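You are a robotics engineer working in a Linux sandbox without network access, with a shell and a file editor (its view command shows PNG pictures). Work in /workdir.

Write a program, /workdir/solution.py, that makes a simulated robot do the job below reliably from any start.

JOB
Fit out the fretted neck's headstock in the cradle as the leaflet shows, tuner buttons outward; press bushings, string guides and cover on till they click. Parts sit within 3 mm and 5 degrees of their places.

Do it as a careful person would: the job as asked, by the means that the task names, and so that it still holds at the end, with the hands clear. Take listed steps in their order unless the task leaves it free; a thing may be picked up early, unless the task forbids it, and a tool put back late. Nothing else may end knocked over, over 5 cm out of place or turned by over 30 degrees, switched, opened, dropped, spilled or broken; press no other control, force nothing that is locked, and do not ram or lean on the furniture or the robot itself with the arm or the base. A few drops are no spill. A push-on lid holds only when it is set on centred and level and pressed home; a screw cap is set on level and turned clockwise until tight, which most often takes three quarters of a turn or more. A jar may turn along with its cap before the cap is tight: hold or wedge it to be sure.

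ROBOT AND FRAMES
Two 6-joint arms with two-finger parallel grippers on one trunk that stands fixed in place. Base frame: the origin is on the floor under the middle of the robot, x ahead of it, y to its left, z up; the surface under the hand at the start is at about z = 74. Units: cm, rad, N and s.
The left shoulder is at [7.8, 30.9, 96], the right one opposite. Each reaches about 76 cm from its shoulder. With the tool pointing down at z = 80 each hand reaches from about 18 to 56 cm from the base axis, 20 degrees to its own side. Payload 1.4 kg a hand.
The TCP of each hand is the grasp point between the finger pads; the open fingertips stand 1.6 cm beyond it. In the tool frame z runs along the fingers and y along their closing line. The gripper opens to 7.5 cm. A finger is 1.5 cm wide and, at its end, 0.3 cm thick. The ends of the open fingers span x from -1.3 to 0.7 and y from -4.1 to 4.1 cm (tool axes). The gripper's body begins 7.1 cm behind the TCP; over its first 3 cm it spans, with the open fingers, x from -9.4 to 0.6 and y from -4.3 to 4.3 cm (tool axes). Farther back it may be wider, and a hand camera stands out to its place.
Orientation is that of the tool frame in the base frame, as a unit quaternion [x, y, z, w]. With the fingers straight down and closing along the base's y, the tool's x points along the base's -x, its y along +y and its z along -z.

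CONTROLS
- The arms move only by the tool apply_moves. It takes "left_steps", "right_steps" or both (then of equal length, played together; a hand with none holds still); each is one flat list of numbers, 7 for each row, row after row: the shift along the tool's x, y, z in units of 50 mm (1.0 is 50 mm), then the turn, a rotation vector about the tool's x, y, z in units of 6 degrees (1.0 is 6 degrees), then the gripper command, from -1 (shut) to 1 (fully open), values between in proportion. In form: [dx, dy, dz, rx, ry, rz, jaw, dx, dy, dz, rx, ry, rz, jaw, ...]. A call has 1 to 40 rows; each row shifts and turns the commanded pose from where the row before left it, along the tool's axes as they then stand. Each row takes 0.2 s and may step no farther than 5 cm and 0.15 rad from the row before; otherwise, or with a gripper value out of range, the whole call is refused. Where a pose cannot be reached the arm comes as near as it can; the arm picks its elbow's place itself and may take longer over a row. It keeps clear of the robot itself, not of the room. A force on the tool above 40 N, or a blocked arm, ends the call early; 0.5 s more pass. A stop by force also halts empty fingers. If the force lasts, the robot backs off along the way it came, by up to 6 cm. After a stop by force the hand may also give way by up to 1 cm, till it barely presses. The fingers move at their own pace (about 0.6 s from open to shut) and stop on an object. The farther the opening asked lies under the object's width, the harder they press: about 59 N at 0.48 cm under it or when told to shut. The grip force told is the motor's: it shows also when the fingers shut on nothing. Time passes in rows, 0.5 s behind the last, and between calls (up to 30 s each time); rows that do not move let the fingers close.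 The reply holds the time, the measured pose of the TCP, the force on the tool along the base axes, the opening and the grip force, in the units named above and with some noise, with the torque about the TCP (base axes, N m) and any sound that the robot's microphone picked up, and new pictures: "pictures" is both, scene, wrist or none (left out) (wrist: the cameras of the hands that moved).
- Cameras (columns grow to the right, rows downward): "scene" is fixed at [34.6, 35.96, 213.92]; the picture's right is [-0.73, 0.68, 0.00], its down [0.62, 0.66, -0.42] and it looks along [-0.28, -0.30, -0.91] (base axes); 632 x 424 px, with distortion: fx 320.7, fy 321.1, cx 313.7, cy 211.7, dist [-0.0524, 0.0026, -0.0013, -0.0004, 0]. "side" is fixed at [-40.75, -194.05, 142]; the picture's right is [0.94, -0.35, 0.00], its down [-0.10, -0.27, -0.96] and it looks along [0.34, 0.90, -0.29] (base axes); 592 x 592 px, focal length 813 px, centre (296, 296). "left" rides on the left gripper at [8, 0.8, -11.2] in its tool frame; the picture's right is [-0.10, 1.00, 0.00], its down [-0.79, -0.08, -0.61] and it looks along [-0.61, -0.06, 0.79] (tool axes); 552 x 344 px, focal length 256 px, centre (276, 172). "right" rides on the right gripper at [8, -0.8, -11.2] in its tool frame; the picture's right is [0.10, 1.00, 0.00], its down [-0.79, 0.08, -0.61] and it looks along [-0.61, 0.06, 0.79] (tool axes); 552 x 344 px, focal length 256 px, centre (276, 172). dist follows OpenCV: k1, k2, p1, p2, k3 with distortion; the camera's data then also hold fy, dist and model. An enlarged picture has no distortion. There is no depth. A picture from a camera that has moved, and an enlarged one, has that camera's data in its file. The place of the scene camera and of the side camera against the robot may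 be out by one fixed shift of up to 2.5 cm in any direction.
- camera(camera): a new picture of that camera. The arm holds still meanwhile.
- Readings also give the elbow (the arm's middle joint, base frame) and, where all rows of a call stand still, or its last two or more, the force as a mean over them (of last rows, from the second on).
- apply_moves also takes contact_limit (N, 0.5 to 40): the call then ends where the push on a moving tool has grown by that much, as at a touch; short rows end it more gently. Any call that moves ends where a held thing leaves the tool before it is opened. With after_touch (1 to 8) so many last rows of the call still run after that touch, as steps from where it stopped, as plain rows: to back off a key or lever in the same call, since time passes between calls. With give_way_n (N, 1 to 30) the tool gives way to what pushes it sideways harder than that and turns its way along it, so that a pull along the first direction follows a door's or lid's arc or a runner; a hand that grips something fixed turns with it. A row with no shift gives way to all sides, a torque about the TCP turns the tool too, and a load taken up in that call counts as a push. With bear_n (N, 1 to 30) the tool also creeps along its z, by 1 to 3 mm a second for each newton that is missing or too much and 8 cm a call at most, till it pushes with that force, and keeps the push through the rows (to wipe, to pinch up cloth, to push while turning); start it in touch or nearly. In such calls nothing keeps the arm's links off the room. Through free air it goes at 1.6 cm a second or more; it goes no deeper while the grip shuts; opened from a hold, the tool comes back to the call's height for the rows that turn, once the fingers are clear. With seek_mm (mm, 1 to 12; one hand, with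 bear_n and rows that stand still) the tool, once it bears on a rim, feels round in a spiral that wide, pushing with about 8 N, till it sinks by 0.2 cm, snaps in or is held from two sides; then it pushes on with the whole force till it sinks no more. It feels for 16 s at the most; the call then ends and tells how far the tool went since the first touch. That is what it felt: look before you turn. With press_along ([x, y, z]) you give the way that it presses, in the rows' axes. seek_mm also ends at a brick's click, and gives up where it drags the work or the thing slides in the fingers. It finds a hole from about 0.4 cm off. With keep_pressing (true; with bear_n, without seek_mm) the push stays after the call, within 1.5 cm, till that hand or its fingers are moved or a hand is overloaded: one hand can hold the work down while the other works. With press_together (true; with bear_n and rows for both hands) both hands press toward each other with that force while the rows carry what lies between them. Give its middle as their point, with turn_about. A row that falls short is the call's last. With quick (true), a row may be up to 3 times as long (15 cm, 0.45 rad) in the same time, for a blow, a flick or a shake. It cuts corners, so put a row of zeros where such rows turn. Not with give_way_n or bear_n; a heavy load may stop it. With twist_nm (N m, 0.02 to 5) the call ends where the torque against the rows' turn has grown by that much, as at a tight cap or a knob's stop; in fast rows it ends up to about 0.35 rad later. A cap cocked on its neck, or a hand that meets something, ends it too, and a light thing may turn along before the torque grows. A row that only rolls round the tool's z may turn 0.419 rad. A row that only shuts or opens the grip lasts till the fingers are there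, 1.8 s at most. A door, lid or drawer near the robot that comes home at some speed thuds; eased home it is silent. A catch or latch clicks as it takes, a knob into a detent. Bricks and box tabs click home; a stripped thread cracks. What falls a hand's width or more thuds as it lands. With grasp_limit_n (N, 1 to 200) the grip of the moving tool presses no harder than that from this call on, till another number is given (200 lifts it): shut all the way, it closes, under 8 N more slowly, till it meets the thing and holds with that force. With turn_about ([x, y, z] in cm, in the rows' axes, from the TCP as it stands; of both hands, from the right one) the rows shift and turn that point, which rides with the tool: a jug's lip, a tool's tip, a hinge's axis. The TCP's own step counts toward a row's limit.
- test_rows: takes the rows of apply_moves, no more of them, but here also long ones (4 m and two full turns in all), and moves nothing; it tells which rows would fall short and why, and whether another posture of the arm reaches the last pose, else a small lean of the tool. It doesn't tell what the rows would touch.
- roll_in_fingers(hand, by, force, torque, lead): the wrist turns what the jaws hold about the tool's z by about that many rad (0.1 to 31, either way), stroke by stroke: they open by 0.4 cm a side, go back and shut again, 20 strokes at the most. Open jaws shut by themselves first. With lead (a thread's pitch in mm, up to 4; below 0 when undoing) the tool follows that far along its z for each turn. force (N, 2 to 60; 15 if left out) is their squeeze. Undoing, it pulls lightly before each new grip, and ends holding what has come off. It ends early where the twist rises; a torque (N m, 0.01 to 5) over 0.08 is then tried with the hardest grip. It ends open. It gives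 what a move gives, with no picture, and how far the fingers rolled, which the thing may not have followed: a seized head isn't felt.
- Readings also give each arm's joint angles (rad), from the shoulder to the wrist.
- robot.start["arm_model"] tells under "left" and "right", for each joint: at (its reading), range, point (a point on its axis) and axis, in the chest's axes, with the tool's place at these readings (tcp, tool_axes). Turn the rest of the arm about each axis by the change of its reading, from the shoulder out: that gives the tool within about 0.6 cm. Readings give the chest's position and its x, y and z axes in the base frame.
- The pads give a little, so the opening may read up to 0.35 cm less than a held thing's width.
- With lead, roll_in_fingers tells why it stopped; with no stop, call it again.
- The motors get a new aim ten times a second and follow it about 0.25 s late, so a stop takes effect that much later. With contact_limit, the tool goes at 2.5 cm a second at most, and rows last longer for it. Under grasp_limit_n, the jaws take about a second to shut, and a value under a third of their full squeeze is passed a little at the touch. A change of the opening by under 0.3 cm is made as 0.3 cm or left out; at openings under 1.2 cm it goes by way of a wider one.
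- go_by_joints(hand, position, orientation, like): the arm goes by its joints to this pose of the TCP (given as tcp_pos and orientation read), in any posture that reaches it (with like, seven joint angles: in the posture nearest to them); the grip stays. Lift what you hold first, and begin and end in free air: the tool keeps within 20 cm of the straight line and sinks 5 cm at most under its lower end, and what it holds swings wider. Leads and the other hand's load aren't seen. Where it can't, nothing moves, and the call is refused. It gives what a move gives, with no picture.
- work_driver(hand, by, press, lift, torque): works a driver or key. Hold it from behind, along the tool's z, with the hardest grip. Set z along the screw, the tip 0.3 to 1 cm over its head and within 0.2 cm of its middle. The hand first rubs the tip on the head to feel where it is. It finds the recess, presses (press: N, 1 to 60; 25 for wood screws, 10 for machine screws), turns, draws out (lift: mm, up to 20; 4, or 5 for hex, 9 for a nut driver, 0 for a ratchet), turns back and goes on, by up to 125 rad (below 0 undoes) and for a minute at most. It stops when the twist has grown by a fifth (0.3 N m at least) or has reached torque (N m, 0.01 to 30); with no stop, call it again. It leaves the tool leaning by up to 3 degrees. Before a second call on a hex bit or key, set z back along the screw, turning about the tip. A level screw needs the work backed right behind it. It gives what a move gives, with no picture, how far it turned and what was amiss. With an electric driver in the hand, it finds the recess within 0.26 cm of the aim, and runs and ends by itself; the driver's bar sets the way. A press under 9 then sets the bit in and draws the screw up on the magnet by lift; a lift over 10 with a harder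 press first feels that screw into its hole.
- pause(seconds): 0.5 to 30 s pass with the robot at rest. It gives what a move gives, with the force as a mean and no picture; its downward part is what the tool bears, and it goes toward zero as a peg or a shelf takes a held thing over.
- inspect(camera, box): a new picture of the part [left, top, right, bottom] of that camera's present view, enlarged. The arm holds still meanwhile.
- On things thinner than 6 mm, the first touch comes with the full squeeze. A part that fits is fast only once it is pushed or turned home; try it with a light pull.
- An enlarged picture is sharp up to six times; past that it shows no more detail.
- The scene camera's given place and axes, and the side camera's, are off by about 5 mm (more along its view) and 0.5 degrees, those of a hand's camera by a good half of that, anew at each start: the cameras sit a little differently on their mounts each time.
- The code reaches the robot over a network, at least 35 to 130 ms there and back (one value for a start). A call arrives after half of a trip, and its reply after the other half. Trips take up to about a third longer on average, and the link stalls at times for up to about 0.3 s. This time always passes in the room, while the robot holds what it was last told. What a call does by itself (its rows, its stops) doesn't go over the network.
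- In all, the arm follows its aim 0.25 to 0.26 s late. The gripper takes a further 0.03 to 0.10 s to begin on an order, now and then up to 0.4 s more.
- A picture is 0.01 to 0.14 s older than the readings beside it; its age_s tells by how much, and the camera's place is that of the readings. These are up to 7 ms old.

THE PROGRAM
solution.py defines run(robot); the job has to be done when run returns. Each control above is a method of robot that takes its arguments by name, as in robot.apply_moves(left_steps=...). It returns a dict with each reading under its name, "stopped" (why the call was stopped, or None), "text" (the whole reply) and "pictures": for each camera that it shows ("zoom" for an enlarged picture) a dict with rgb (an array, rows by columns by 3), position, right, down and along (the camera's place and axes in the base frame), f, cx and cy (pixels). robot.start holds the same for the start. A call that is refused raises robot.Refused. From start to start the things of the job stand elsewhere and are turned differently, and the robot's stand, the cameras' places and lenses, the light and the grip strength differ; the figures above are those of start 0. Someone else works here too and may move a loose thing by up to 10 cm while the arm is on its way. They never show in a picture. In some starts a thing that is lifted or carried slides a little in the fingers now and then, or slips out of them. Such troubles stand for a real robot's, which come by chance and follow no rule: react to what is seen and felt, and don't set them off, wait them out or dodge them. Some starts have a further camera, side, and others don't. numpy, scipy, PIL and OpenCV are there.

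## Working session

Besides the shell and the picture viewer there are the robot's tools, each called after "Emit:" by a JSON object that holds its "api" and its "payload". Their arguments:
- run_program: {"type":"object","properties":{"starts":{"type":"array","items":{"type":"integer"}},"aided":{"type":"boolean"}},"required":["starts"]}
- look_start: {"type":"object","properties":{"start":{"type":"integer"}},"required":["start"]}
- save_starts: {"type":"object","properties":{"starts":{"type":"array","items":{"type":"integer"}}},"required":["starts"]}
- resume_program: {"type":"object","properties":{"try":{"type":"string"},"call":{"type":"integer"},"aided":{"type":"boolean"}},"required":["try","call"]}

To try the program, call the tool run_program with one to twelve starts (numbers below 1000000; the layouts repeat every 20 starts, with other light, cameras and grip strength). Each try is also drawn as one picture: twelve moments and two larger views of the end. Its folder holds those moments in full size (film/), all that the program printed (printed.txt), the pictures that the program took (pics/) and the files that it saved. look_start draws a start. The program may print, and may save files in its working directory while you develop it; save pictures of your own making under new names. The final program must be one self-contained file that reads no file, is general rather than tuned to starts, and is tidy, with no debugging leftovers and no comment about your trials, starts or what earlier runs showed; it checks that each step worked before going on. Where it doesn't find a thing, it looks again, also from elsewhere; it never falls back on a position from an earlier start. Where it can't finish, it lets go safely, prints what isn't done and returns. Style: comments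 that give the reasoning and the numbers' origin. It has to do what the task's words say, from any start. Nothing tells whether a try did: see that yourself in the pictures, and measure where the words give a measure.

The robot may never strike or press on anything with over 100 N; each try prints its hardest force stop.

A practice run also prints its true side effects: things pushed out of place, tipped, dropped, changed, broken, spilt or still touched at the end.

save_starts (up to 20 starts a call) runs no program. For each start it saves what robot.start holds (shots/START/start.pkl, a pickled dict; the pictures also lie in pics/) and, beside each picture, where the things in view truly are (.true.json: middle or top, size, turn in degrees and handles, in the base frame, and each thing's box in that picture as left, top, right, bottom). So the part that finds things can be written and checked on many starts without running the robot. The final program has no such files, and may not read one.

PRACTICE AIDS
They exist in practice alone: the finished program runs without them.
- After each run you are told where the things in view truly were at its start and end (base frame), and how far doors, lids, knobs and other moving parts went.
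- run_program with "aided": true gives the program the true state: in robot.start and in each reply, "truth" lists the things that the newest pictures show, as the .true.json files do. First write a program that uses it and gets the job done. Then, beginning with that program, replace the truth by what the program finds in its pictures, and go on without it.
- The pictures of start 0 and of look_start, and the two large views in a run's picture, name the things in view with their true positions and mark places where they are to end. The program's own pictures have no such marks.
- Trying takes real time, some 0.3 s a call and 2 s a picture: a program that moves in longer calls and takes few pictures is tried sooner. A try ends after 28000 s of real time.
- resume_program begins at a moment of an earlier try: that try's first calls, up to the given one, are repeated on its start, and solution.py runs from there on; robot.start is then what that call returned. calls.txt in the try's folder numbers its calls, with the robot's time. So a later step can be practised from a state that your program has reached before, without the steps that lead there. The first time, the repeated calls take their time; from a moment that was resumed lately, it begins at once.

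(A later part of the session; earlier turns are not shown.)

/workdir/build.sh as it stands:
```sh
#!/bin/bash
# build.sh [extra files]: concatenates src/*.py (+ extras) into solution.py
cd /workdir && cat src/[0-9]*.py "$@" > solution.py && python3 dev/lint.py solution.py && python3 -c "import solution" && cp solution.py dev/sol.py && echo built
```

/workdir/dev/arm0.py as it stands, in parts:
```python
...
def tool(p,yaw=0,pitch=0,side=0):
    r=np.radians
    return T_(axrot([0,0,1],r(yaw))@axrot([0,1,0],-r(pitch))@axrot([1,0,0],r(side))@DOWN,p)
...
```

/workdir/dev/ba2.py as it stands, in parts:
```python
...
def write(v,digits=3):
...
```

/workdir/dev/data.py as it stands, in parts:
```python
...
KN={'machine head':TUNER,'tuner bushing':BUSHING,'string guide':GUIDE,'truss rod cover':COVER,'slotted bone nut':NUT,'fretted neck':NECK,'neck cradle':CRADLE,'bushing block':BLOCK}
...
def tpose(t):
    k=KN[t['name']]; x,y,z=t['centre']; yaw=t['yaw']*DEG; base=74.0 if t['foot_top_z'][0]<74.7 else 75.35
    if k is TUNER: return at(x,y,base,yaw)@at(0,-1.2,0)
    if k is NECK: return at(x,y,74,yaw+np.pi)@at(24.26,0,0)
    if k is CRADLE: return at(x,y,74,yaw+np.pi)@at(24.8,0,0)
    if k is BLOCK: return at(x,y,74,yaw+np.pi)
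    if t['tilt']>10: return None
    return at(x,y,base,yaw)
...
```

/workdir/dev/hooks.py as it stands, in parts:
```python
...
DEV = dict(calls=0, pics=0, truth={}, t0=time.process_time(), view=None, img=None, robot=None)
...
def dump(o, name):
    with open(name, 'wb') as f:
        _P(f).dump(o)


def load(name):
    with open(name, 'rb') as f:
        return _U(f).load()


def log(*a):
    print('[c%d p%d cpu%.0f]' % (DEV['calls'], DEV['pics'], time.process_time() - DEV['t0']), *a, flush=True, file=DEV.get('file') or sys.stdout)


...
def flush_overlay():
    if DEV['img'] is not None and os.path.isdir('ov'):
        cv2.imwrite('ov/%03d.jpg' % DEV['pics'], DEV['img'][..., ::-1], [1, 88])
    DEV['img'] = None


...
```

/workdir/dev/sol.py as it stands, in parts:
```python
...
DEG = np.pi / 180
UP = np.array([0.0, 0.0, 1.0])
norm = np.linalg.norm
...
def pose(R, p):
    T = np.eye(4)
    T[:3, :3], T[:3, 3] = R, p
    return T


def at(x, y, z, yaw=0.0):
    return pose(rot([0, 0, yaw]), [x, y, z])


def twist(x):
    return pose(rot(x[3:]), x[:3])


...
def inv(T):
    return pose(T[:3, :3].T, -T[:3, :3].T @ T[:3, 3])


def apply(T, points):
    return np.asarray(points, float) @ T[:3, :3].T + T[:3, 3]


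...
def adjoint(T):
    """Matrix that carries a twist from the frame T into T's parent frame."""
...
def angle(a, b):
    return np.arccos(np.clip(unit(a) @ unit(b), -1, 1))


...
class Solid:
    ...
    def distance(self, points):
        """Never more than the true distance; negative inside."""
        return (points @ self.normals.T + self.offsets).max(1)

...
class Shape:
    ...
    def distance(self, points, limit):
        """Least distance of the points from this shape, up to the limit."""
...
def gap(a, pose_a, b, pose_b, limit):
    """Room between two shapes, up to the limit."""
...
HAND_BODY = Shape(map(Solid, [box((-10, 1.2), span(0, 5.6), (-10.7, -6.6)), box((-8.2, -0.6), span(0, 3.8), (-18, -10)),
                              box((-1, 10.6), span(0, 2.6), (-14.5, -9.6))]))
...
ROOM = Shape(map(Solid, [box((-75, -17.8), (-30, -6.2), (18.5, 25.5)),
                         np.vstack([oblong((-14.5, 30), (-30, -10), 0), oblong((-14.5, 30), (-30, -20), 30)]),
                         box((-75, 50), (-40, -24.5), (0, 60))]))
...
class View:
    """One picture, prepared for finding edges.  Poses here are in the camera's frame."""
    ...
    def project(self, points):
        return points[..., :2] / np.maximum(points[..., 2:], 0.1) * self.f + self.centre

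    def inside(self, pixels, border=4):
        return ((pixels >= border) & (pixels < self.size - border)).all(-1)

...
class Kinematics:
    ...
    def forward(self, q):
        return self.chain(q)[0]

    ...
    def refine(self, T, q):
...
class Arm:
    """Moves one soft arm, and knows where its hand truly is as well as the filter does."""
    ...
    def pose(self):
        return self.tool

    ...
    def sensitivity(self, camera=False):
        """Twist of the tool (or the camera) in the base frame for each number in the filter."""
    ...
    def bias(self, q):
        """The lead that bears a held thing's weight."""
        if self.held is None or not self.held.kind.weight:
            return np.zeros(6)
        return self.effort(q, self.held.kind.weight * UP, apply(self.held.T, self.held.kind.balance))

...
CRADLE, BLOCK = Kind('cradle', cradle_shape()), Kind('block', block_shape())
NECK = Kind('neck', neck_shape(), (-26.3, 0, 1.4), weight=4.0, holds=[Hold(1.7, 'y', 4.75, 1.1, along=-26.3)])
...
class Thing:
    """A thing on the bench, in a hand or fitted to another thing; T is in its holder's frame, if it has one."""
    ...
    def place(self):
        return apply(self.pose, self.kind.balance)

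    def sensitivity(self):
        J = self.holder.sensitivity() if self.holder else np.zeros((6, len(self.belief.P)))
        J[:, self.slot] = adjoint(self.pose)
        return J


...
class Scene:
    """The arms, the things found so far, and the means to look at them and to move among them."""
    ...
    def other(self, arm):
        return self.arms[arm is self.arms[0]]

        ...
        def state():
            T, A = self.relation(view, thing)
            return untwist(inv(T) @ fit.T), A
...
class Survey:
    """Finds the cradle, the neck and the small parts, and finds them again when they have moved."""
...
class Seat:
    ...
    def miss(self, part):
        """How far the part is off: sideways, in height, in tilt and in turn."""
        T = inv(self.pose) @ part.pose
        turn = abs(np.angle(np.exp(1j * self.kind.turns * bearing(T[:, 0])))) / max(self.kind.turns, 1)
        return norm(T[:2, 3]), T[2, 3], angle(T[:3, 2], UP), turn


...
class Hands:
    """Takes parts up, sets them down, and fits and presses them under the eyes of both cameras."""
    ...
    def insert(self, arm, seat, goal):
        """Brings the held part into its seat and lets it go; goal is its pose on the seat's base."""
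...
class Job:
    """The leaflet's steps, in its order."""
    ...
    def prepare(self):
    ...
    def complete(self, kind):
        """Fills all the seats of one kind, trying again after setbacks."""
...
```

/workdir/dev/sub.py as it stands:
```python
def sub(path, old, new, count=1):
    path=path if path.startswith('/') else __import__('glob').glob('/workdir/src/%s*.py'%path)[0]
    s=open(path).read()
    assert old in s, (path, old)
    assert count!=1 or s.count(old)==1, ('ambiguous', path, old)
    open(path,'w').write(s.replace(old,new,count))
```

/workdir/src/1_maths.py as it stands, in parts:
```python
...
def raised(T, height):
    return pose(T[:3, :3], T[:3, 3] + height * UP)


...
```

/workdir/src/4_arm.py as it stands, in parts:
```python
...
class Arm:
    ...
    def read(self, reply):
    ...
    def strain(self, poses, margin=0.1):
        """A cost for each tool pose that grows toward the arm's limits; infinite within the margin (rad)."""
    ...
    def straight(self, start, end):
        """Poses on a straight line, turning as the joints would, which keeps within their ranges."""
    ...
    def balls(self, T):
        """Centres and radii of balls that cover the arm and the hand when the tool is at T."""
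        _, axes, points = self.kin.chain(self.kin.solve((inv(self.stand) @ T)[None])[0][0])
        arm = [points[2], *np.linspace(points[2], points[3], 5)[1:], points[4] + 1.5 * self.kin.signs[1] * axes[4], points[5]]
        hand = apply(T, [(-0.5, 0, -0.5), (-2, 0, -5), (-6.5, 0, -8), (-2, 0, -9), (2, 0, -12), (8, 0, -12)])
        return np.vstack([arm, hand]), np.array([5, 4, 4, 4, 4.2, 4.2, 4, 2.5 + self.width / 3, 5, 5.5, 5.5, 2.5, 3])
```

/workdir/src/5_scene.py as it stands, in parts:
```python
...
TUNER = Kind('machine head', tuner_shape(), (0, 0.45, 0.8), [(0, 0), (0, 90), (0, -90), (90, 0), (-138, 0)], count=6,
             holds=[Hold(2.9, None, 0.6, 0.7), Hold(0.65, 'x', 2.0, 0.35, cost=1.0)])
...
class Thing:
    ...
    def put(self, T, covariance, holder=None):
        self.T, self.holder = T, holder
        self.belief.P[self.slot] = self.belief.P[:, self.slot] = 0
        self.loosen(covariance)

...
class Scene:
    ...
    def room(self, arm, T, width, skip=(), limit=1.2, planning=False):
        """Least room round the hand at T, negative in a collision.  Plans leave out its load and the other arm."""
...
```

```bash
cd /workdir/dev && python3 - <<'E'
from sub import sub
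sub('4', "self.heard += str(reply.get('sound') or '')", "self.heard += reply['text']")
E
cat > /workdir/dev/hooks2.py <<'E'


# ======================================================================= handling hooks
def wrap(cls, name, before=None, after=None):
    inner = getattr(cls, name)

    def outer(self, *a, **k):
        if before:
            before(self, *a, **k)
        r = inner(self, *a, **k)
        if after:
            after(r, self, *a, **k)
        return r
    setattr(cls, name, outer)


def tool_text(T):
    return '%s lean%.0f' % (T[:3, 3].round(2), np.arccos(-T[2, 2]) / DEG)


def miss_text(seat, part):
    T = inv(seat.pose) @ part.pose
    s, h, t, u = seat.miss(part)
    A = adjoint(inv(part.pose)) @ (part.sensitivity() - seat.base.sensitivity())
    sd = np.sqrt(np.diag(A @ part.belief.P @ A.T))
    return 'xy %s h %.3f tilt %.1f turn %.1f sd %s' % ((seat.pose[:3, :3] @ T[:3, 3])[:2].round(3), h, t / DEG, u / DEG, (sd * [1, 1, 1, 57, 57, 57]).round(3))


def truth_near(point, name=None):
    t = DEV.get('reply', {}).get('truth')
    t = t['things'] if isinstance(t, dict) else (t or [])
    t = [x for x in t if name is None or name in x['name']]
    if not t:
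        return ''
    x = min(t, key=lambda x: norm(np.array(x['centre']) - point))
    return 'TRUTH %s %s yaw %s tilt %s' % (x['name'], x['centre'], x.get('yaw'), x.get('tilt'))


wrap(Planner, 'plan', after=lambda w, s, *a: log('PLAN', w.part.kind.name, w.part.place.round(1), w.arm.side, 'cost %.1f hold %d yaw %.0f pitch %.0f open %.1f' % (
    w.cost, w.part.kind.holds.index(w.hold) if w.hold in w.part.kind.holds else -1, w.yaw / DEG, w.pitch / DEG, w.opening), 'seat' if w.goal[0] else 'STOPOVER', w.goal[1][:3, 3].round(1)))
wrap(Survey, 'confirm', after=lambda r, s, arm, part, closely=False: log('  confirm', part.place.round(2), 'in tool', apply(inv(arm.tool), part.place).round(2), truth_near(part.place)))
wrap(Arm, 'grip', after=lambda r, s, o, **k: log('  grip', s.side, '%.2f -> %.2f' % (o, s.width)))
wrap(Hands, 'check_held', after=lambda r, s, arm, view=None: view is None and log('  held', apply(arm.held.T, arm.held.hold.point).round(2), 'tilt %.1f' % (angle(arm.held.pose[:3, 2], UP) / DEG)))
wrap(Hands, 'observe', after=lambda r, s, w, seat, part, both=True: log('  observe', r, miss_text(seat, part), truth_near(part.place)))
wrap(Hands, 'watch', after=lambda r, s, w, marks: log('  watch from', s.scene.other(w).camera[:3, 3].round(1), 'worker eye', w.camera[:3, 3].round(1), tool_text(w.tool)))
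wrap(Hands, 'let_go', before=lambda s, arm, base=None: log('  let go'))
wrap(Hands, 'press', before=lambda s, seat, f: log('PRESS', seat.kind.name), after=lambda r, s, seat, f: log('  pressed', r.side, seat.clicked))
wrap(Hands, 'insert', before=lambda s, arm, seat, goal: log('INSERT', seat.kind.name, seat.T[:3, 3].round(1)))
wrap(Job, 'check', after=lambda r, s, seat: log('CHECK', seat.kind.name, 'done' if seat.done else 'not yet'))
wrap(Job, 'recover', before=lambda s, place: log('RECOVER', place))
wrap(Setback, '__init__', before=lambda s, *a: log('SETBACK', *a))


def q_before(s, *a, **k):
    DEV['q'], DEV['tool'], DEV['c0'] = s.q.copy(), s.tool.copy(), DEV['calls']


def moved(s):
    return 'got %s tcp %s in %d' % (((s.q - DEV['q']) * 1000).round(1), (s.tool[:3, 3] - DEV['tool'][:3, 3]).round(3), DEV['calls'] - DEV['c0'])


wrap(Arm, 'creep', q_before, lambda r, s, change, *a: log('    creep', (change * 1000).round(1), moved(s)))
wrap(Arm, 'push', q_before, lambda r, s, change, force, point, wiggle=0: log('    push', force, wiggle, (change * 1000).round(1), moved(s)))
wrap(Arm, 'bear', q_before, lambda r, s, force, point: log('    bear', force, moved(s), 'F', s.force, 'CLICK' if 'click' in s.heard else ''))
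wrap(Arm, 'move', q_before, lambda r, s, T, *a, **k: log('    move', s.side, tool_text(T), 'miss', (s.tool[:3, 3] - T[:3, 3]).round(2), 'in', DEV['calls'] - DEV['c0']))


def checkpoint(job, *a):
    flush_overlay()
    if os.path.isdir('snap'):
        os.makedirs('ck', exist_ok=True)
        dump(job, 'ck/%04d.pkl' % DEV['calls'])
        log('CHECKPOINT', DEV['calls'], 'time', DEV.get('reply', {}).get('time_s'))


wrap(Job, 'advance', before=checkpoint)
E
cat > /workdir/dev/mock.py <<'E'
"""Flow test: perfect arms, no pictures."""
import sys; sys.path.insert(0,'/workdir'); sys.path.insert(0,'/workdir/dev')
from data import *
import sol, traceback
np.set_printoptions(precision=3, suppress=True, linewidth=170)
class Refused(Exception): pass
class FakeRobot:
    Refused=Refused
    def __init__(s,st): s.start=st; s.state={k:v for k,v in st.items() if k.startswith(('left_','right_'))}; s.rows=0
    def test_rows(s,**k): DEV['calls']+=1; return dict(text='ok')
    def apply_moves(s,pictures=None,**k):
        DEV['calls']+=1
        for arm in s.scene.arms:
            rows=k.get(arm.side+'_steps')
            if rows is None: continue
            rows=np.reshape(rows,(-1,7)); s.rows+=len(rows)+2.5
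            assert len(rows)<=40 and norm(rows[:,:3],axis=1).max()<=1 and norm(rows[:,3:6],axis=1).max()*6*DEG<=0.15 and abs(rows[:,6]).max()<=1
            T=arm.command; q=np.array(s.state[arm.side+'_joint angles'])[arm.kin.MOVING]; aim=arm.aim
            for r in rows:
                T=T@twist(np.r_[r[:3]*5,r[3:6]*6*DEG]); aim=arm.kin.refine(T,aim)
                a=aim-arm.bias(aim)
                q=np.clip(q,a-arm.FRICTION,a+arm.FRICTION)
            if s.block: q=s.block(arm,q)
            T=arm.kin.forward(q); full=np.zeros(7); full[arm.kin.MOVING]=q
            w=(rows[-1,6]+1)*3.75
            if w<0.05 and s.width: w=s.width
            s.state.update({arm.side+'_joint angles':full,arm.side+'_tcp_pos':T[:3,3],arm.side+'_orientation':Rotation.from_matrix(T[:3,:3]).as_quat(),arm.side+'_width':w})
        return dict(s.state,stopped=None,text='click' if s.block else '')
    block=None; width=0
def picture(self,arm,point,radius):
    DEV['pics']+=1; DEV['calls']+=1
    v=View(dict(rgb=np.zeros((344,552,3)),f=256,cx=276,cy=172)); v.arm=arm
    X=apply(inv(arm.camera),point); u=v.project(X)
    if not v.inside(u): log('!!! point out of view',arm.side,u)
    return v
Scene.picture=picture
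Scene.measure=lambda s,v,t: True
Scene.accept=None
Survey.scan=lambda s,v: None
sol.Evidence=type('E',(),dict(__init__=lambda *a:None,identify=lambda *a:None))
_pick=Hands.pick
def pick(self,way):
    R.width=way.hold.width-0.2
    try: return _pick(self,way)
    finally: pass
Hands.pick=pick
_lg=Hands.let_go
def let_go(self,arm,base=None):
    R.width=0; return _lg(self,arm,base)
Hands.let_go=let_go
_bear=Arm.bear
def bear(self,*a):
    q0=self.q; R.block=lambda arm,q:q0
    _bear(self,*a); R.block=None
Arm.bear=bear
def setup(s):
    global R
    st=pickle.load(open('/workdir/shots/%d/start.pkl'%s,'rb')); R=FakeRobot(st); DEV['robot']=R
    J=Job(R); S=R.scene=J.scene
    for t in pickle.load(open('/workdir/runs/014_start%d/label.pkl'%s,'rb'))['truth']:
        k=KN[t['name']]; T=tpose(t)
        if T is None:
            rest=min(k.rests,key=lambda r:abs(np.arccos(r[2,2])/DEG-t['tilt'])); T=at(*t['centre'][:2],74.0 if t['centre'][2]<75.3 else 75.32,t['yaw']*DEG)@rest
        th=Thing(S.belief,k,T,np.eye(6)*1e-4)
        if k is CRADLE: S.cradle=th
        elif k is NECK: S.neck=th
        elif k is BLOCK: S.block=th
        else: S.parts.append(th)
    J.survey.find_fixtures=J.survey.calibrate=lambda:None
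    _s=J.survey.search
    J.survey.search=lambda done,points=None: bool(done())
    return J
if __name__=='__main__':
    for s in map(int,sys.argv[1:]):
        DEV.update(calls=0,pics=0,t0=time.process_time())
        J=setup(s); J.prepare()
        try:
            for kind in J.ORDER: J.complete(kind)
        except Setback as e: log('FAILED',e)
        log('END',s,'robot time %.0f'%(R.rows*0.2))
E
cd /workdir && ./build.sh dev/hooks.py dev/hooks2.py && timeout 550 python3 dev/mock.py 3 > v/mock3.txt 2>&1; head -120 v/mock3.txt | cut -c1-200; tail -20 v/mock3.txt | cut -c1-200
```

```text
built
[c0 p0 cpu0] PLAN machine head [41.3  0.2 74.8] right cost 0.3 hold 0 yaw 30 pitch 15 open 1.6 seat [-3.8  2.4  2. ]
[c1 p0 cpu0]   grip right 1.60 -> 1.60
[c4 p1 cpu0]   confirm [41.35  0.23 74.8 ] in tool [2.35 0.21 7.32] 
[c5 p1 cpu0]     move right [41.78  0.23 79.88] lean15 miss [-0.  0. -0.] in 1
[c6 p2 cpu0]   confirm [41.35  0.23 74.8 ] in tool [1.68 0.21 4.81] 
[c7 p2 cpu0]     move right [41.78  0.23 77.91] lean15 miss [-0.  0. -0.] in 1
[c8 p3 cpu0]   confirm [41.35  0.23 74.8 ] in tool [1.17 0.21 2.9 ] 
[c9 p3 cpu0]   grip right 0.00 -> 0.40
[c10 p3 cpu0]     move right [41.78  0.23 79.41] lean15 miss [ 0. -0.  0.] in 1
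[c11 p4 cpu0]   held [0.24 0.   0.98] tilt 0.0
[c11 p4 cpu0] INSERT machine head [-3.8  2.4  2. ]
[c16 p4 cpu1]   watch from [36.4 14.8 93. ] worker eye [ 41.5 -12.6  90.3] [50.38 -7.01 81.54] lean15
[c18 p6 cpu1]   observe 2 xy [0. 0.] h 1.660 tilt 0.0 turn 0.0 sd [1.261 1.461 1.244 5.404 3.864 3.162] 
[c19 p6 cpu1]     move right [50.38 -7.01 80.59] lean15 miss [-0. -0. -0.] in 1
[c21 p8 cpu1]   observe 2 xy [-0. -0.] h 0.710 tilt 0.0 turn 0.0 sd [1.264 1.472 1.243 5.416 3.87  3.165] 
[c27 p8 cpu1]     creep [ 0.   0.   0.  -5.6 -0.   0. ] got [ 0.  0.  0. -5.  0.  0.] tcp [0.113 0.058 0.011] in 6
[c29 p10 cpu1]   observe 2 xy [0.131 0.068] h 0.721 tilt 0.3 turn 0.0 sd [1.266 1.475 1.244 5.428 3.876 3.167] 
[c31 p10 cpu1]     push 2.0 0 [ 0.  13.9  0.  -0.  -0.   0. ] got [ 0.  13.9  0.   0.   0.   0. ] tcp [-0.198 -0.103 -0.668] in 2
[c33 p12 cpu1]   observe 2 xy [-0.116 -0.06 ] h 0.052 tilt 0.5 turn 0.0 sd [1.265 1.477 1.246 5.725 4.036 3.239] 
[c33 p12 cpu1]   let go
[c34 p12 cpu1]   grip right 1.30 -> 1.30
[c35 p12 cpu1]     move right [50.29 -7.05 83.  ] lean14 miss [0. 0. 0.] in 1
[c37 p14 cpu1]   observe 2 xy [-0.116 -0.06 ] h 0.052 tilt 0.5 turn 0.0 sd [0.1   0.1   0.15  1.346 1.346 1.346] 
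[c37 p14 cpu1] CHECK machine head done
[c37 p14 cpu1] PLAN machine head [35.5  6.6 74.8] right cost 0.5 hold 0 yaw 30 pitch 20 open 1.6 seat [0.  2.4 2. ]
[c38 p14 cpu1]   grip right 1.60 -> 1.60
[c43 p15 cpu1]   confirm [35.55  6.65 74.8 ] in tool [2.91 0.25 7.12] 
[c44 p15 cpu1]     move right [35.94  6.58 79.89] lean20 miss [ 0. -0. -0.] in 1
[c45 p16 cpu1]   confirm [35.55  6.65 74.8 ] in tool [2.02 0.25 4.68] 
[c46 p16 cpu1]     move right [35.94  6.58 77.92] lean20 miss [ 0. -0. -0.] in 1
[c47 p17 cpu1]   confirm [35.55  6.65 74.8 ] in tool [1.35 0.25 2.82] 
[c48 p17 cpu1]   grip right 0.00 -> 0.40
[c49 p17 cpu1]     move right [35.94  6.58 79.42] lean20 miss [-0.  0.  0.] in 1
[c50 p18 cpu1]   held [ 0.28 -0.    0.98] tilt 0.0
[c50 p18 cpu1] INSERT machine head [0.  2.4 2. ]
[c55 p18 cpu2]   watch from [30.1 12.9 93. ] worker eye [ 41.5 -10.1  89.3] [50.34 -3.24 81.55] lean20
[c57 p20 cpu2]   observe 2 xy [0. 0.] h 1.660 tilt 0.0 turn 0.0 sd [1.29  1.443 1.312 5.199 4.139 3.161] 
[c58 p20 cpu2]     move right [50.34 -3.24 80.6 ] lean20 miss [-0. -0. -0.] in 1
[c60 p22 cpu2]   observe 2 xy [-0. -0.] h 0.710 tilt 0.0 turn 0.0 sd [1.294 1.453 1.311 5.21  4.146 3.164] 
[c64 p22 cpu2]     creep [ 0.   0.   0.  -5.6 -0.  -0. ] got [ 0.  0.  0. -5.  0.  0.] tcp [0.107 0.064 0.022] in 4
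[c66 p24 cpu2]   observe 2 xy [0.125 0.075] h 0.732 tilt 0.3 turn 0.0 sd [1.296 1.456 1.311 5.221 4.154 3.167] 
[c68 p24 cpu2]     push 2.0 0 [ 0.  13.8  0.  -0.  -0.  -0. ] got [ 0.  13.8  0.   0.   0.   0. ] tcp [-0.19  -0.114 -0.688] in 2
[c70 p26 cpu2]   observe 2 xy [-0.112 -0.067] h 0.043 tilt 0.5 turn 0.0 sd [1.296 1.458 1.313 5.498 4.342 3.238] 
[c70 p26 cpu2]   let go
[c71 p26 cpu2]   grip right 1.30 -> 1.30
[c72 p26 cpu2]     move right [50.26 -3.29 83.  ] lean19 miss [0. 0. 0.] in 1
[c74 p28 cpu2]   observe 2 xy [-0.112 -0.067] h 0.043 tilt 0.5 turn 0.0 sd [0.1   0.1   0.15  1.346 1.346 1.346] 
[c74 p28 cpu2] CHECK machine head done
[c74 p28 cpu2] PLAN machine head [39.6 11.7 74.8] right cost 0.7 hold 0 yaw 60 pitch 25 open 1.6 seat [3.8 2.4 2. ]
[c75 p28 cpu2]   grip right 1.60 -> 1.60
[c80 p29 cpu2]   confirm [39.57 11.74 74.8 ] in tool [3.49 0.25 6.85] 
[c81 p29 cpu2]     move right [39.91 11.85 79.88] lean25 miss [ 0. -0.  0.] in 1
[c82 p30 cpu2]   confirm [39.57 11.74 74.8 ] in tool [2.39 0.25 4.49] 
[c83 p30 cpu2]     move right [39.91 11.85 77.91] lean25 miss [ 0. -0.  0.] in 1
[c84 p31 cpu2]   confirm [39.57 11.74 74.8 ] in tool [1.55 0.25 2.71] 
[c85 p31 cpu2]   grip right 0.00 -> 0.40
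[c86 p31 cpu2]     move right [39.91 11.85 79.41] lean25 miss [-0.  0.  0.] in 1
[c87 p32 cpu2]   held [ 0.32 -0.    0.97] tilt 0.0
[c87 p32 cpu2] INSERT machine head [3.8 2.4 2. ]
[c92 p32 cpu3]   watch from [34.1 20.8 93. ] worker eye [40.8 -6.6 88.3] [50.3   0.54 81.54] lean25
[c94 p34 cpu3]   observe 2 xy [-0. -0.] h 1.660 tilt 0.0 turn 0.0 sd [1.317 1.419 1.392 5.211 4.127 3.162] 
[c95 p34 cpu3]     move right [50.3   0.54 80.59] lean25 miss [0. 0. 0.] in 1
[c97 p36 cpu3]   observe 2 xy [0. 0.] h 0.710 tilt 0.0 turn 0.0 sd [1.321 1.429 1.391 5.222 4.134 3.164] 
[c101 p36 cpu3]     creep [ 0.   0.   0.  -5.6  0.   0. ] got [ 0.   0.   0.  -5.1  0.   0. ] tcp [0.102 0.07  0.033] in 4
[c103 p38 cpu3]   observe 2 xy [0.118 0.082] h 0.743 tilt 0.3 turn 0.0 sd [1.323 1.431 1.392 5.234 4.141 3.167] 
[c105 p38 cpu3]     push 2.0 0 [ 0.  13.7  0.  -0.   0.   0. ] got [ 0.  13.7  0.   0.   0.   0. ] tcp [-0.18  -0.124 -0.709] in 2
[c107 p40 cpu3]   observe 2 xy [-0.106 -0.073] h 0.033 tilt 0.5 turn 0.0 sd [1.323 1.434 1.393 5.516 4.323 3.239] 
[c107 p40 cpu3]   let go
[c108 p40 cpu3]   grip right 1.30 -> 1.30
[c109 p40 cpu3]     move right [50.23  0.48 82.99] lean25 miss [0. 0. 0.] in 1
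[c111 p42 cpu3]   observe 2 xy [-0.106 -0.073] h 0.033 tilt 0.5 turn 0.0 sd [0.1   0.1   0.15  1.346 1.346 1.346] 
[c111 p42 cpu3] CHECK machine head done
[c111 p42 cpu3] PLAN machine head [42.  25.2 74.8] left cost 1.4 hold 0 yaw 15 pitch 30 open 1.6 seat [ 3.8 -2.4  2. ]
[c112 p42 cpu3]   grip left 1.60 -> 1.60
[c115 p43 cpu3]   confirm [41.98 25.18 74.8 ] in tool [3.41 0.3  6.88] 
[c116 p43 cpu3]     move left [41.58 24.77 79.87] lean30 miss [ 0. -0.  0.] in 1
[c117 p44 cpu3]   confirm [41.98 25.18 74.8 ] in tool [2.11 0.3  4.63] 
[c118 p44 cpu3]     move left [41.58 24.77 77.9 ] lean30 miss [ 0. -0.  0.] in 1
[c119 p45 cpu3]   confirm [41.98 25.18 74.8 ] in tool [1.12 0.3  2.93] 
[c120 p45 cpu3]   grip left 0.00 -> 0.40
[c121 p45 cpu3]     move left [41.58 24.77 79.4 ] lean30 miss [0. 0. 0.] in 1
[c122 p46 cpu3]   held [ 0.37 -0.    0.94] tilt 0.0
[c122 p46 cpu3] INSERT machine head [ 3.8 -2.4  2. ]
[c130 p46 cpu4]   watch from [ 33.6 -13.7  93. ] worker eye [46.2  9.5 87.2] [55.09  0.7  81.53] lean30
[c132 p48 cpu4]   observe 2 xy [-0. -0.] h 1.660 tilt 0.0 turn 0.0 sd [1.296 1.428 1.517 4.98  4.419 3.156] 
[c133 p48 cpu4]     move left [55.09  0.7  80.58] lean30 miss [-0. -0. -0.] in 1
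[c135 p50 cpu4]   observe 2 xy [-0. -0.] h 0.710 tilt 0.0 turn 0.0 sd [1.299 1.438 1.516 4.99  4.427 3.158] 
[c141 p50 cpu4]     creep [ 0.   0.   0.  -5.5 -0.  -0.1] got [ 0.  0.  0. -5.  0.  0.] tcp [ 0.103 -0.059  0.042] in 6
[c143 p52 cpu4]   observe 2 xy [ 0.12  -0.069] h 0.753 tilt 0.3 turn 0.0 sd [1.301 1.441 1.517 5.    4.436 3.161] 
[c145 p52 cpu4]     push 2.0 0 [ 0.  13.1  0.  -0.  -0.  -0. ] got [ 0.  13.1  0.   0.   0.   0. ] tcp [-0.183  0.105 -0.726] in 2
[c147 p54 cpu4]   observe 2 xy [-0.108  0.062] h 0.025 tilt 0.5 turn 0.0 sd [1.302 1.443 1.518 5.248 4.66  3.233] 
[c147 p54 cpu4]   let go
[c148 p54 cpu4]   grip left 1.30 -> 1.30
[c149 p54 cpu4]     move left [55.01  0.74 82.96] lean30 miss [ 0. -0.  0.] in 1
[c151 p56 cpu4]   observe 2 xy [-0.108  0.062] h 0.025 tilt 0.5 turn 0.0 sd [0.1   0.1   0.15  1.346 1.346 1.346] 
[c151 p56 cpu4] CHECK machine head done
[c151 p56 cpu4] PLAN machine head [28.8  4.4 74.8] right cost 1.7 hold 0 yaw 330 pitch 25 open 1.6 seat [-3.8 -2.4  2. ]
[c152 p56 cpu4]   grip right 1.60 -> 1.60
[c157 p57 cpu4]   confirm [28.79  4.44 74.8 ] in tool [ 2.98 -0.41  7.08] 
[c158 p57 cpu4]     move right [28.75  4.95 79.88] lean25 miss [-0. -0. -0.] in 1
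[c159 p58 cpu4]   confirm [28.79  4.44 74.8 ] in tool [ 1.88 -0.41  4.73] 
[c160 p58 cpu4]     move right [28.75  4.95 77.91] lean25 miss [-0. -0. -0.] in 1
[c161 p59 cpu4]   confirm [28.79  4.44 74.8 ] in tool [ 1.05 -0.41  2.94] 
[c162 p59 cpu4]   grip right 0.00 -> 0.40
[c163 p59 cpu4]     move right [28.75  4.95 79.41] lean25 miss [0. 0. 0.] in 1
[c164 p60 cpu4]   held [0.32 0.   0.97] tilt 0.0
[c164 p60 cpu4] INSERT machine head [-3.8 -2.4  2. ]
[c171 p60 cpu5]   watch from [34.9  9.2 93. ] worker eye [ 51.2 -18.3  88.3] [55.16 -7.11 81.54] lean25
[c173 p62 cpu5]   observe 2 xy [-0.  0.] h 1.660 tilt 0.0 turn 0.0 sd [1.259 1.47  1.391 4.044 5.328 3.084] 
[c174 p62 cpu5]     move right [55.16 -7.11 80.59] lean25 miss [-0.  0. -0.] in 1
[c176 p64 cpu5]   observe 2 xy [-0.  0.] h 0.710 tilt 0.0 turn 0.0 sd [1.261 1.482 1.39  4.049 5.34  3.087] 
[c180 p64 cpu5]     creep [ 0.   0.   0.  -5.3 -0.  -0.2] got [ 0.   0.   0.  -4.8  0.   0. ] tcp [0.11  0.046 0.023] in 4
[c182 p66 cpu5]   observe 2 xy [0.128 0.054] h 0.733 tilt 0.3 turn 0.0 sd [1.263 1.485 1.391 4.054 5.353 3.09 ] 
[c184 p66 cpu5]     push 2.0 0 [ 0.  13.2  0.  -0.  -0.  -0. ] got [ 0.  13.2  0.   0.   0.   0. ] tcp [-0.196 -0.082 -0.691] in 2
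[c186 p68 cpu5]   observe 2 xy [-0.116 -0.049] h 0.041 tilt 0.5 turn 0.0 sd [1.266 1.485 1.392 4.177 5.676 3.163] 
[c186 p68 cpu5]   let go
[c187 p68 cpu5]   grip right 1.30 -> 1.30
[c188 p68 cpu5]     move right [55.07 -7.14 83.  ] lean25 miss [0. 0. 0.] in 1
[c190 p70 cpu5]   observe 2 xy [-0.116 -0.049] h 0.041 tilt 0.5 turn 0.0 sd [0.1   0.1   0.15  1.346 1.346 1.346] 
[c190 p70 cpu5] CHECK machine head done
[c248 p89 cpu6]   observe 2 xy [-0.112 -0.062] h 0.023 tilt 0.5 turn 0.0 sd [0.1   0.1   0.15  1.346 1.346 1.346] 
[c248 p89 cpu6] CHECK machine head done
[c248 p89 cpu6] PLAN neck [ 37.  -36.5  75.4] right cost 1.9 hold 0 yaw 90 pitch -30 open 5.8 seat [0. 0. 3.]
[c249 p89 cpu6]   grip right 5.75 -> 5.75
[c257 p91 cpu7]   confirm [ 37.   -36.54  75.4 ] in tool [-2.7  0.   4.9] 
[c258 p91 cpu7]     move right [ 37.   -36.43  78.4 ] lean30 miss [-0.  0.  0.] in 1
[c260 p93 cpu7]   confirm [ 37.   -36.54  75.4 ] in tool [-1.4   0.    2.65] 
[c261 p93 cpu7]     move right [ 37.   -36.43  76.19] lean30 miss [-0.  0. -0.] in 1
[c263 p95 cpu7]   confirm [ 37.   -36.54  75.4 ] in tool [-0.3  -0.    0.74] 
[c264 p95 cpu7]   grip right 0.00 -> 4.55
[c265 p95 cpu7]     move right [ 37.   -36.43  77.69] lean30 miss [-0.12 -0.   -0.09] in 1
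[c266 p96 cpu7]   held [-0.15  0.    0.48] tilt 0.3
[c266 p96 cpu7] INSERT neck [0. 0. 3.]
[c268 p96 cpu8] SETBACK no clear way for the right arm
Trying again: no clear way for the right arm
[c268 p96 cpu8] RECOVER None
[c271 p96 cpu8]     move right [ 36.88 -36.43  80.1 ] lean30 miss [-0.12 -0.02 -0.07] in 1
[c271 p96 cpu8] SETBACK no room on the bench
[c271 p96 cpu8] FAILED no room on the bench
[c271 p96 cpu8] END 3 robot time 332
```

```bash
cd /workdir && cat > v/dbg.py <<'E'
import sys; sys.path.insert(0,'/workdir/dev')
from mock import *
import mock
s=int(sys.argv[1])
J=setup(s); J.prepare(); S=J.scene
for seat,p in zip([x for x in J.seats if x.kind is TUNER],[p for p in S.parts if p.kind is TUNER]):
    p.put(seat.T,np.eye(6)*1e-4,S.cradle); seat.part=p; seat.done=True
_route=Scene.route
def route(self,arm,goal):
    r=_route(self,arm,goal)
    if r is None and arm.held:
        start=arm.tool; top=max(start[2,3],goal[2,3])
        print('ends',[self.room(arm,P,arm.width) for P in (start,goal)],arm.strain(np.array([start,goal])))
        for h in (0,1.5,3.5,7):
            st=[start]+[raised(P,top+h-P[2,3]) for P in (start,goal)]+[goal]
            ps=[P for a,b in zip(st,st[1:]) if abs(a-b).max()>0.01 for P in arm.straight(a,b)]
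            print(h,np.round([self.room(arm,P,arm.width) for P in ps],2),arm.strain(ps,0.01))
        sys.exit()
    return r
Scene.route=route
J.complete(NECK)
E
python3 v/dbg.py 3 | tail -22 | cut -c1-250
```

```text
[c0 p0 cpu0] PLAN neck [ 37.  -36.5  75.4] right cost 1.9 hold 0 yaw 90 pitch -30 open 5.8 seat [0. 0. 3.]
[c1 p0 cpu0]   grip right 5.75 -> 5.75
[c7 p2 cpu0]   confirm [ 37.   -36.54  75.4 ] in tool [-2.7 -0.   4.9] 
[c8 p2 cpu0]     move right [ 37.   -36.43  78.4 ] lean30 miss [-0. -0.  0.] in 1
[c10 p4 cpu0]   confirm [ 37.   -36.54  75.4 ] in tool [-1.4   0.    2.65] 
[c11 p4 cpu0]     move right [ 37.   -36.43  76.19] lean30 miss [-0. -0. -0.] in 1
[c13 p6 cpu0]   confirm [ 37.   -36.54  75.4 ] in tool [-0.3  -0.    0.74] 
[c14 p6 cpu0]   grip right 0.00 -> 4.55
[c15 p6 cpu0]     move right [ 37.   -36.43  77.69] lean30 miss [-0.12 -0.   -0.09] in 1
[c16 p7 cpu0]   held [-0.15  0.    0.48] tilt 0.3
[c16 p7 cpu0] INSERT neck [0. 0. 3.]
ends [1.2, np.float64(0.6000000000224626)] [0.317 0.924]
0 [1.2  1.2  1.2  1.2  1.2  1.2  1.2  1.2  0.39 0.6 ] [0.317 0.317 0.317 0.311 0.305 0.301 0.297 0.293 0.29  0.924]
1.5 [1.2  1.2  1.2  1.2  1.2  1.2  1.2  1.2  0.39 0.6  0.6 ] [0.317 0.317 0.317 0.311 0.305 0.301 0.297 0.293 0.29  1.122 0.924]
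3.5 [1.2  1.2  1.2  1.2  1.2  1.2  1.2  1.2  1.2  0.39 0.6  0.6  0.6 ] [0.317 0.317 0.317 0.317 0.311 0.305 0.301 0.297 0.293 0.423 1.421 1.157 0.924]
7 [1.2  1.2  1.2  1.2  1.2  1.2  1.2  1.2  1.2  1.2  1.2  0.39 0.58 0.6  0.6  0.6 ] [0.317 0.317 0.317 0.317 0.317 0.317 0.311 0.305 0.301 0.297 0.492 0.976 2.043 1.614 1.242 0.924]
```

```bash
cd /workdir && python3 - <<'E'
s=open('v/dbg.py').read()
s=s.replace("        sys.exit()","""        for P in arm.straight(start,goal)[-3:]:
            c,rad=arm.balls(P); local=apply(inv(S.cradle.T),c[:7])
            print(P[:3,3],[(so.distance(local)-rad[:7]+0.5).round(2) for so in ROOM.solids[:1]], gap(HAND_BODY,P,ROOM,S.cradle.T,5), [gap(NECK.shape,P@arm.held.T,t.shape,t.pose,5) for t in S.things if t is not S.neck][:9])
            o,orad=S.other(arm).balls(S.other(arm).tool); print((norm(c[:,None]-o,axis=2)-rad[:,None]-orad).min(), gap(NECK.shape,P@arm.held.T,ROOM,S.cradle.T,5))
        sys.exit()""")
open('v/dbg.py','w').write(s)
E
python3 v/dbg.py 3 | tail -6 | cut -c1-450
```

```text
[ 48.819 -31.15   81.818] [array([26.57, 22.09, 16.61, 11.12,  5.44,  1.24,  6.67])] 4.567919482246603 [np.float64(1.2456574148850894), 5, np.float64(2.2284081279880192), np.float64(2.242001059276011), np.float64(2.261446328760898), np.float64(-0.09541068121467067), np.float64(-0.09322671426973184), np.float64(-0.09104274732479256), 5]
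8.023284936629622 5
[ 50.81  -30.27   82.522] [array([25.48, 20.77, 15.06,  9.34,  3.43,  0.52,  4.69])] 2.5847256244797663 [np.float64(1.9570022692375533), 5, np.float64(0.6014795892503528), np.float64(0.6028436583393662), np.float64(0.6041194032310337), np.float64(0.6041204151355948), np.float64(0.6053857754196126), np.float64(0.6066366184103278), 5]
7.8724804802440005 5
[ 52.8   -29.39   83.226] [array([24.26, 19.35, 13.45,  7.54,  1.43,  1.44,  2.7 ])] 0.6000000000224626 [np.float64(2.669999999999999), 5, np.float64(1.300000000000007), np.float64(1.300000000000006), np.float64(1.300000000000006), np.float64(1.3000000000000065), np.float64(1.300000000000007), np.float64(1.300000000000006), 5]
7.64241877414138 5
```

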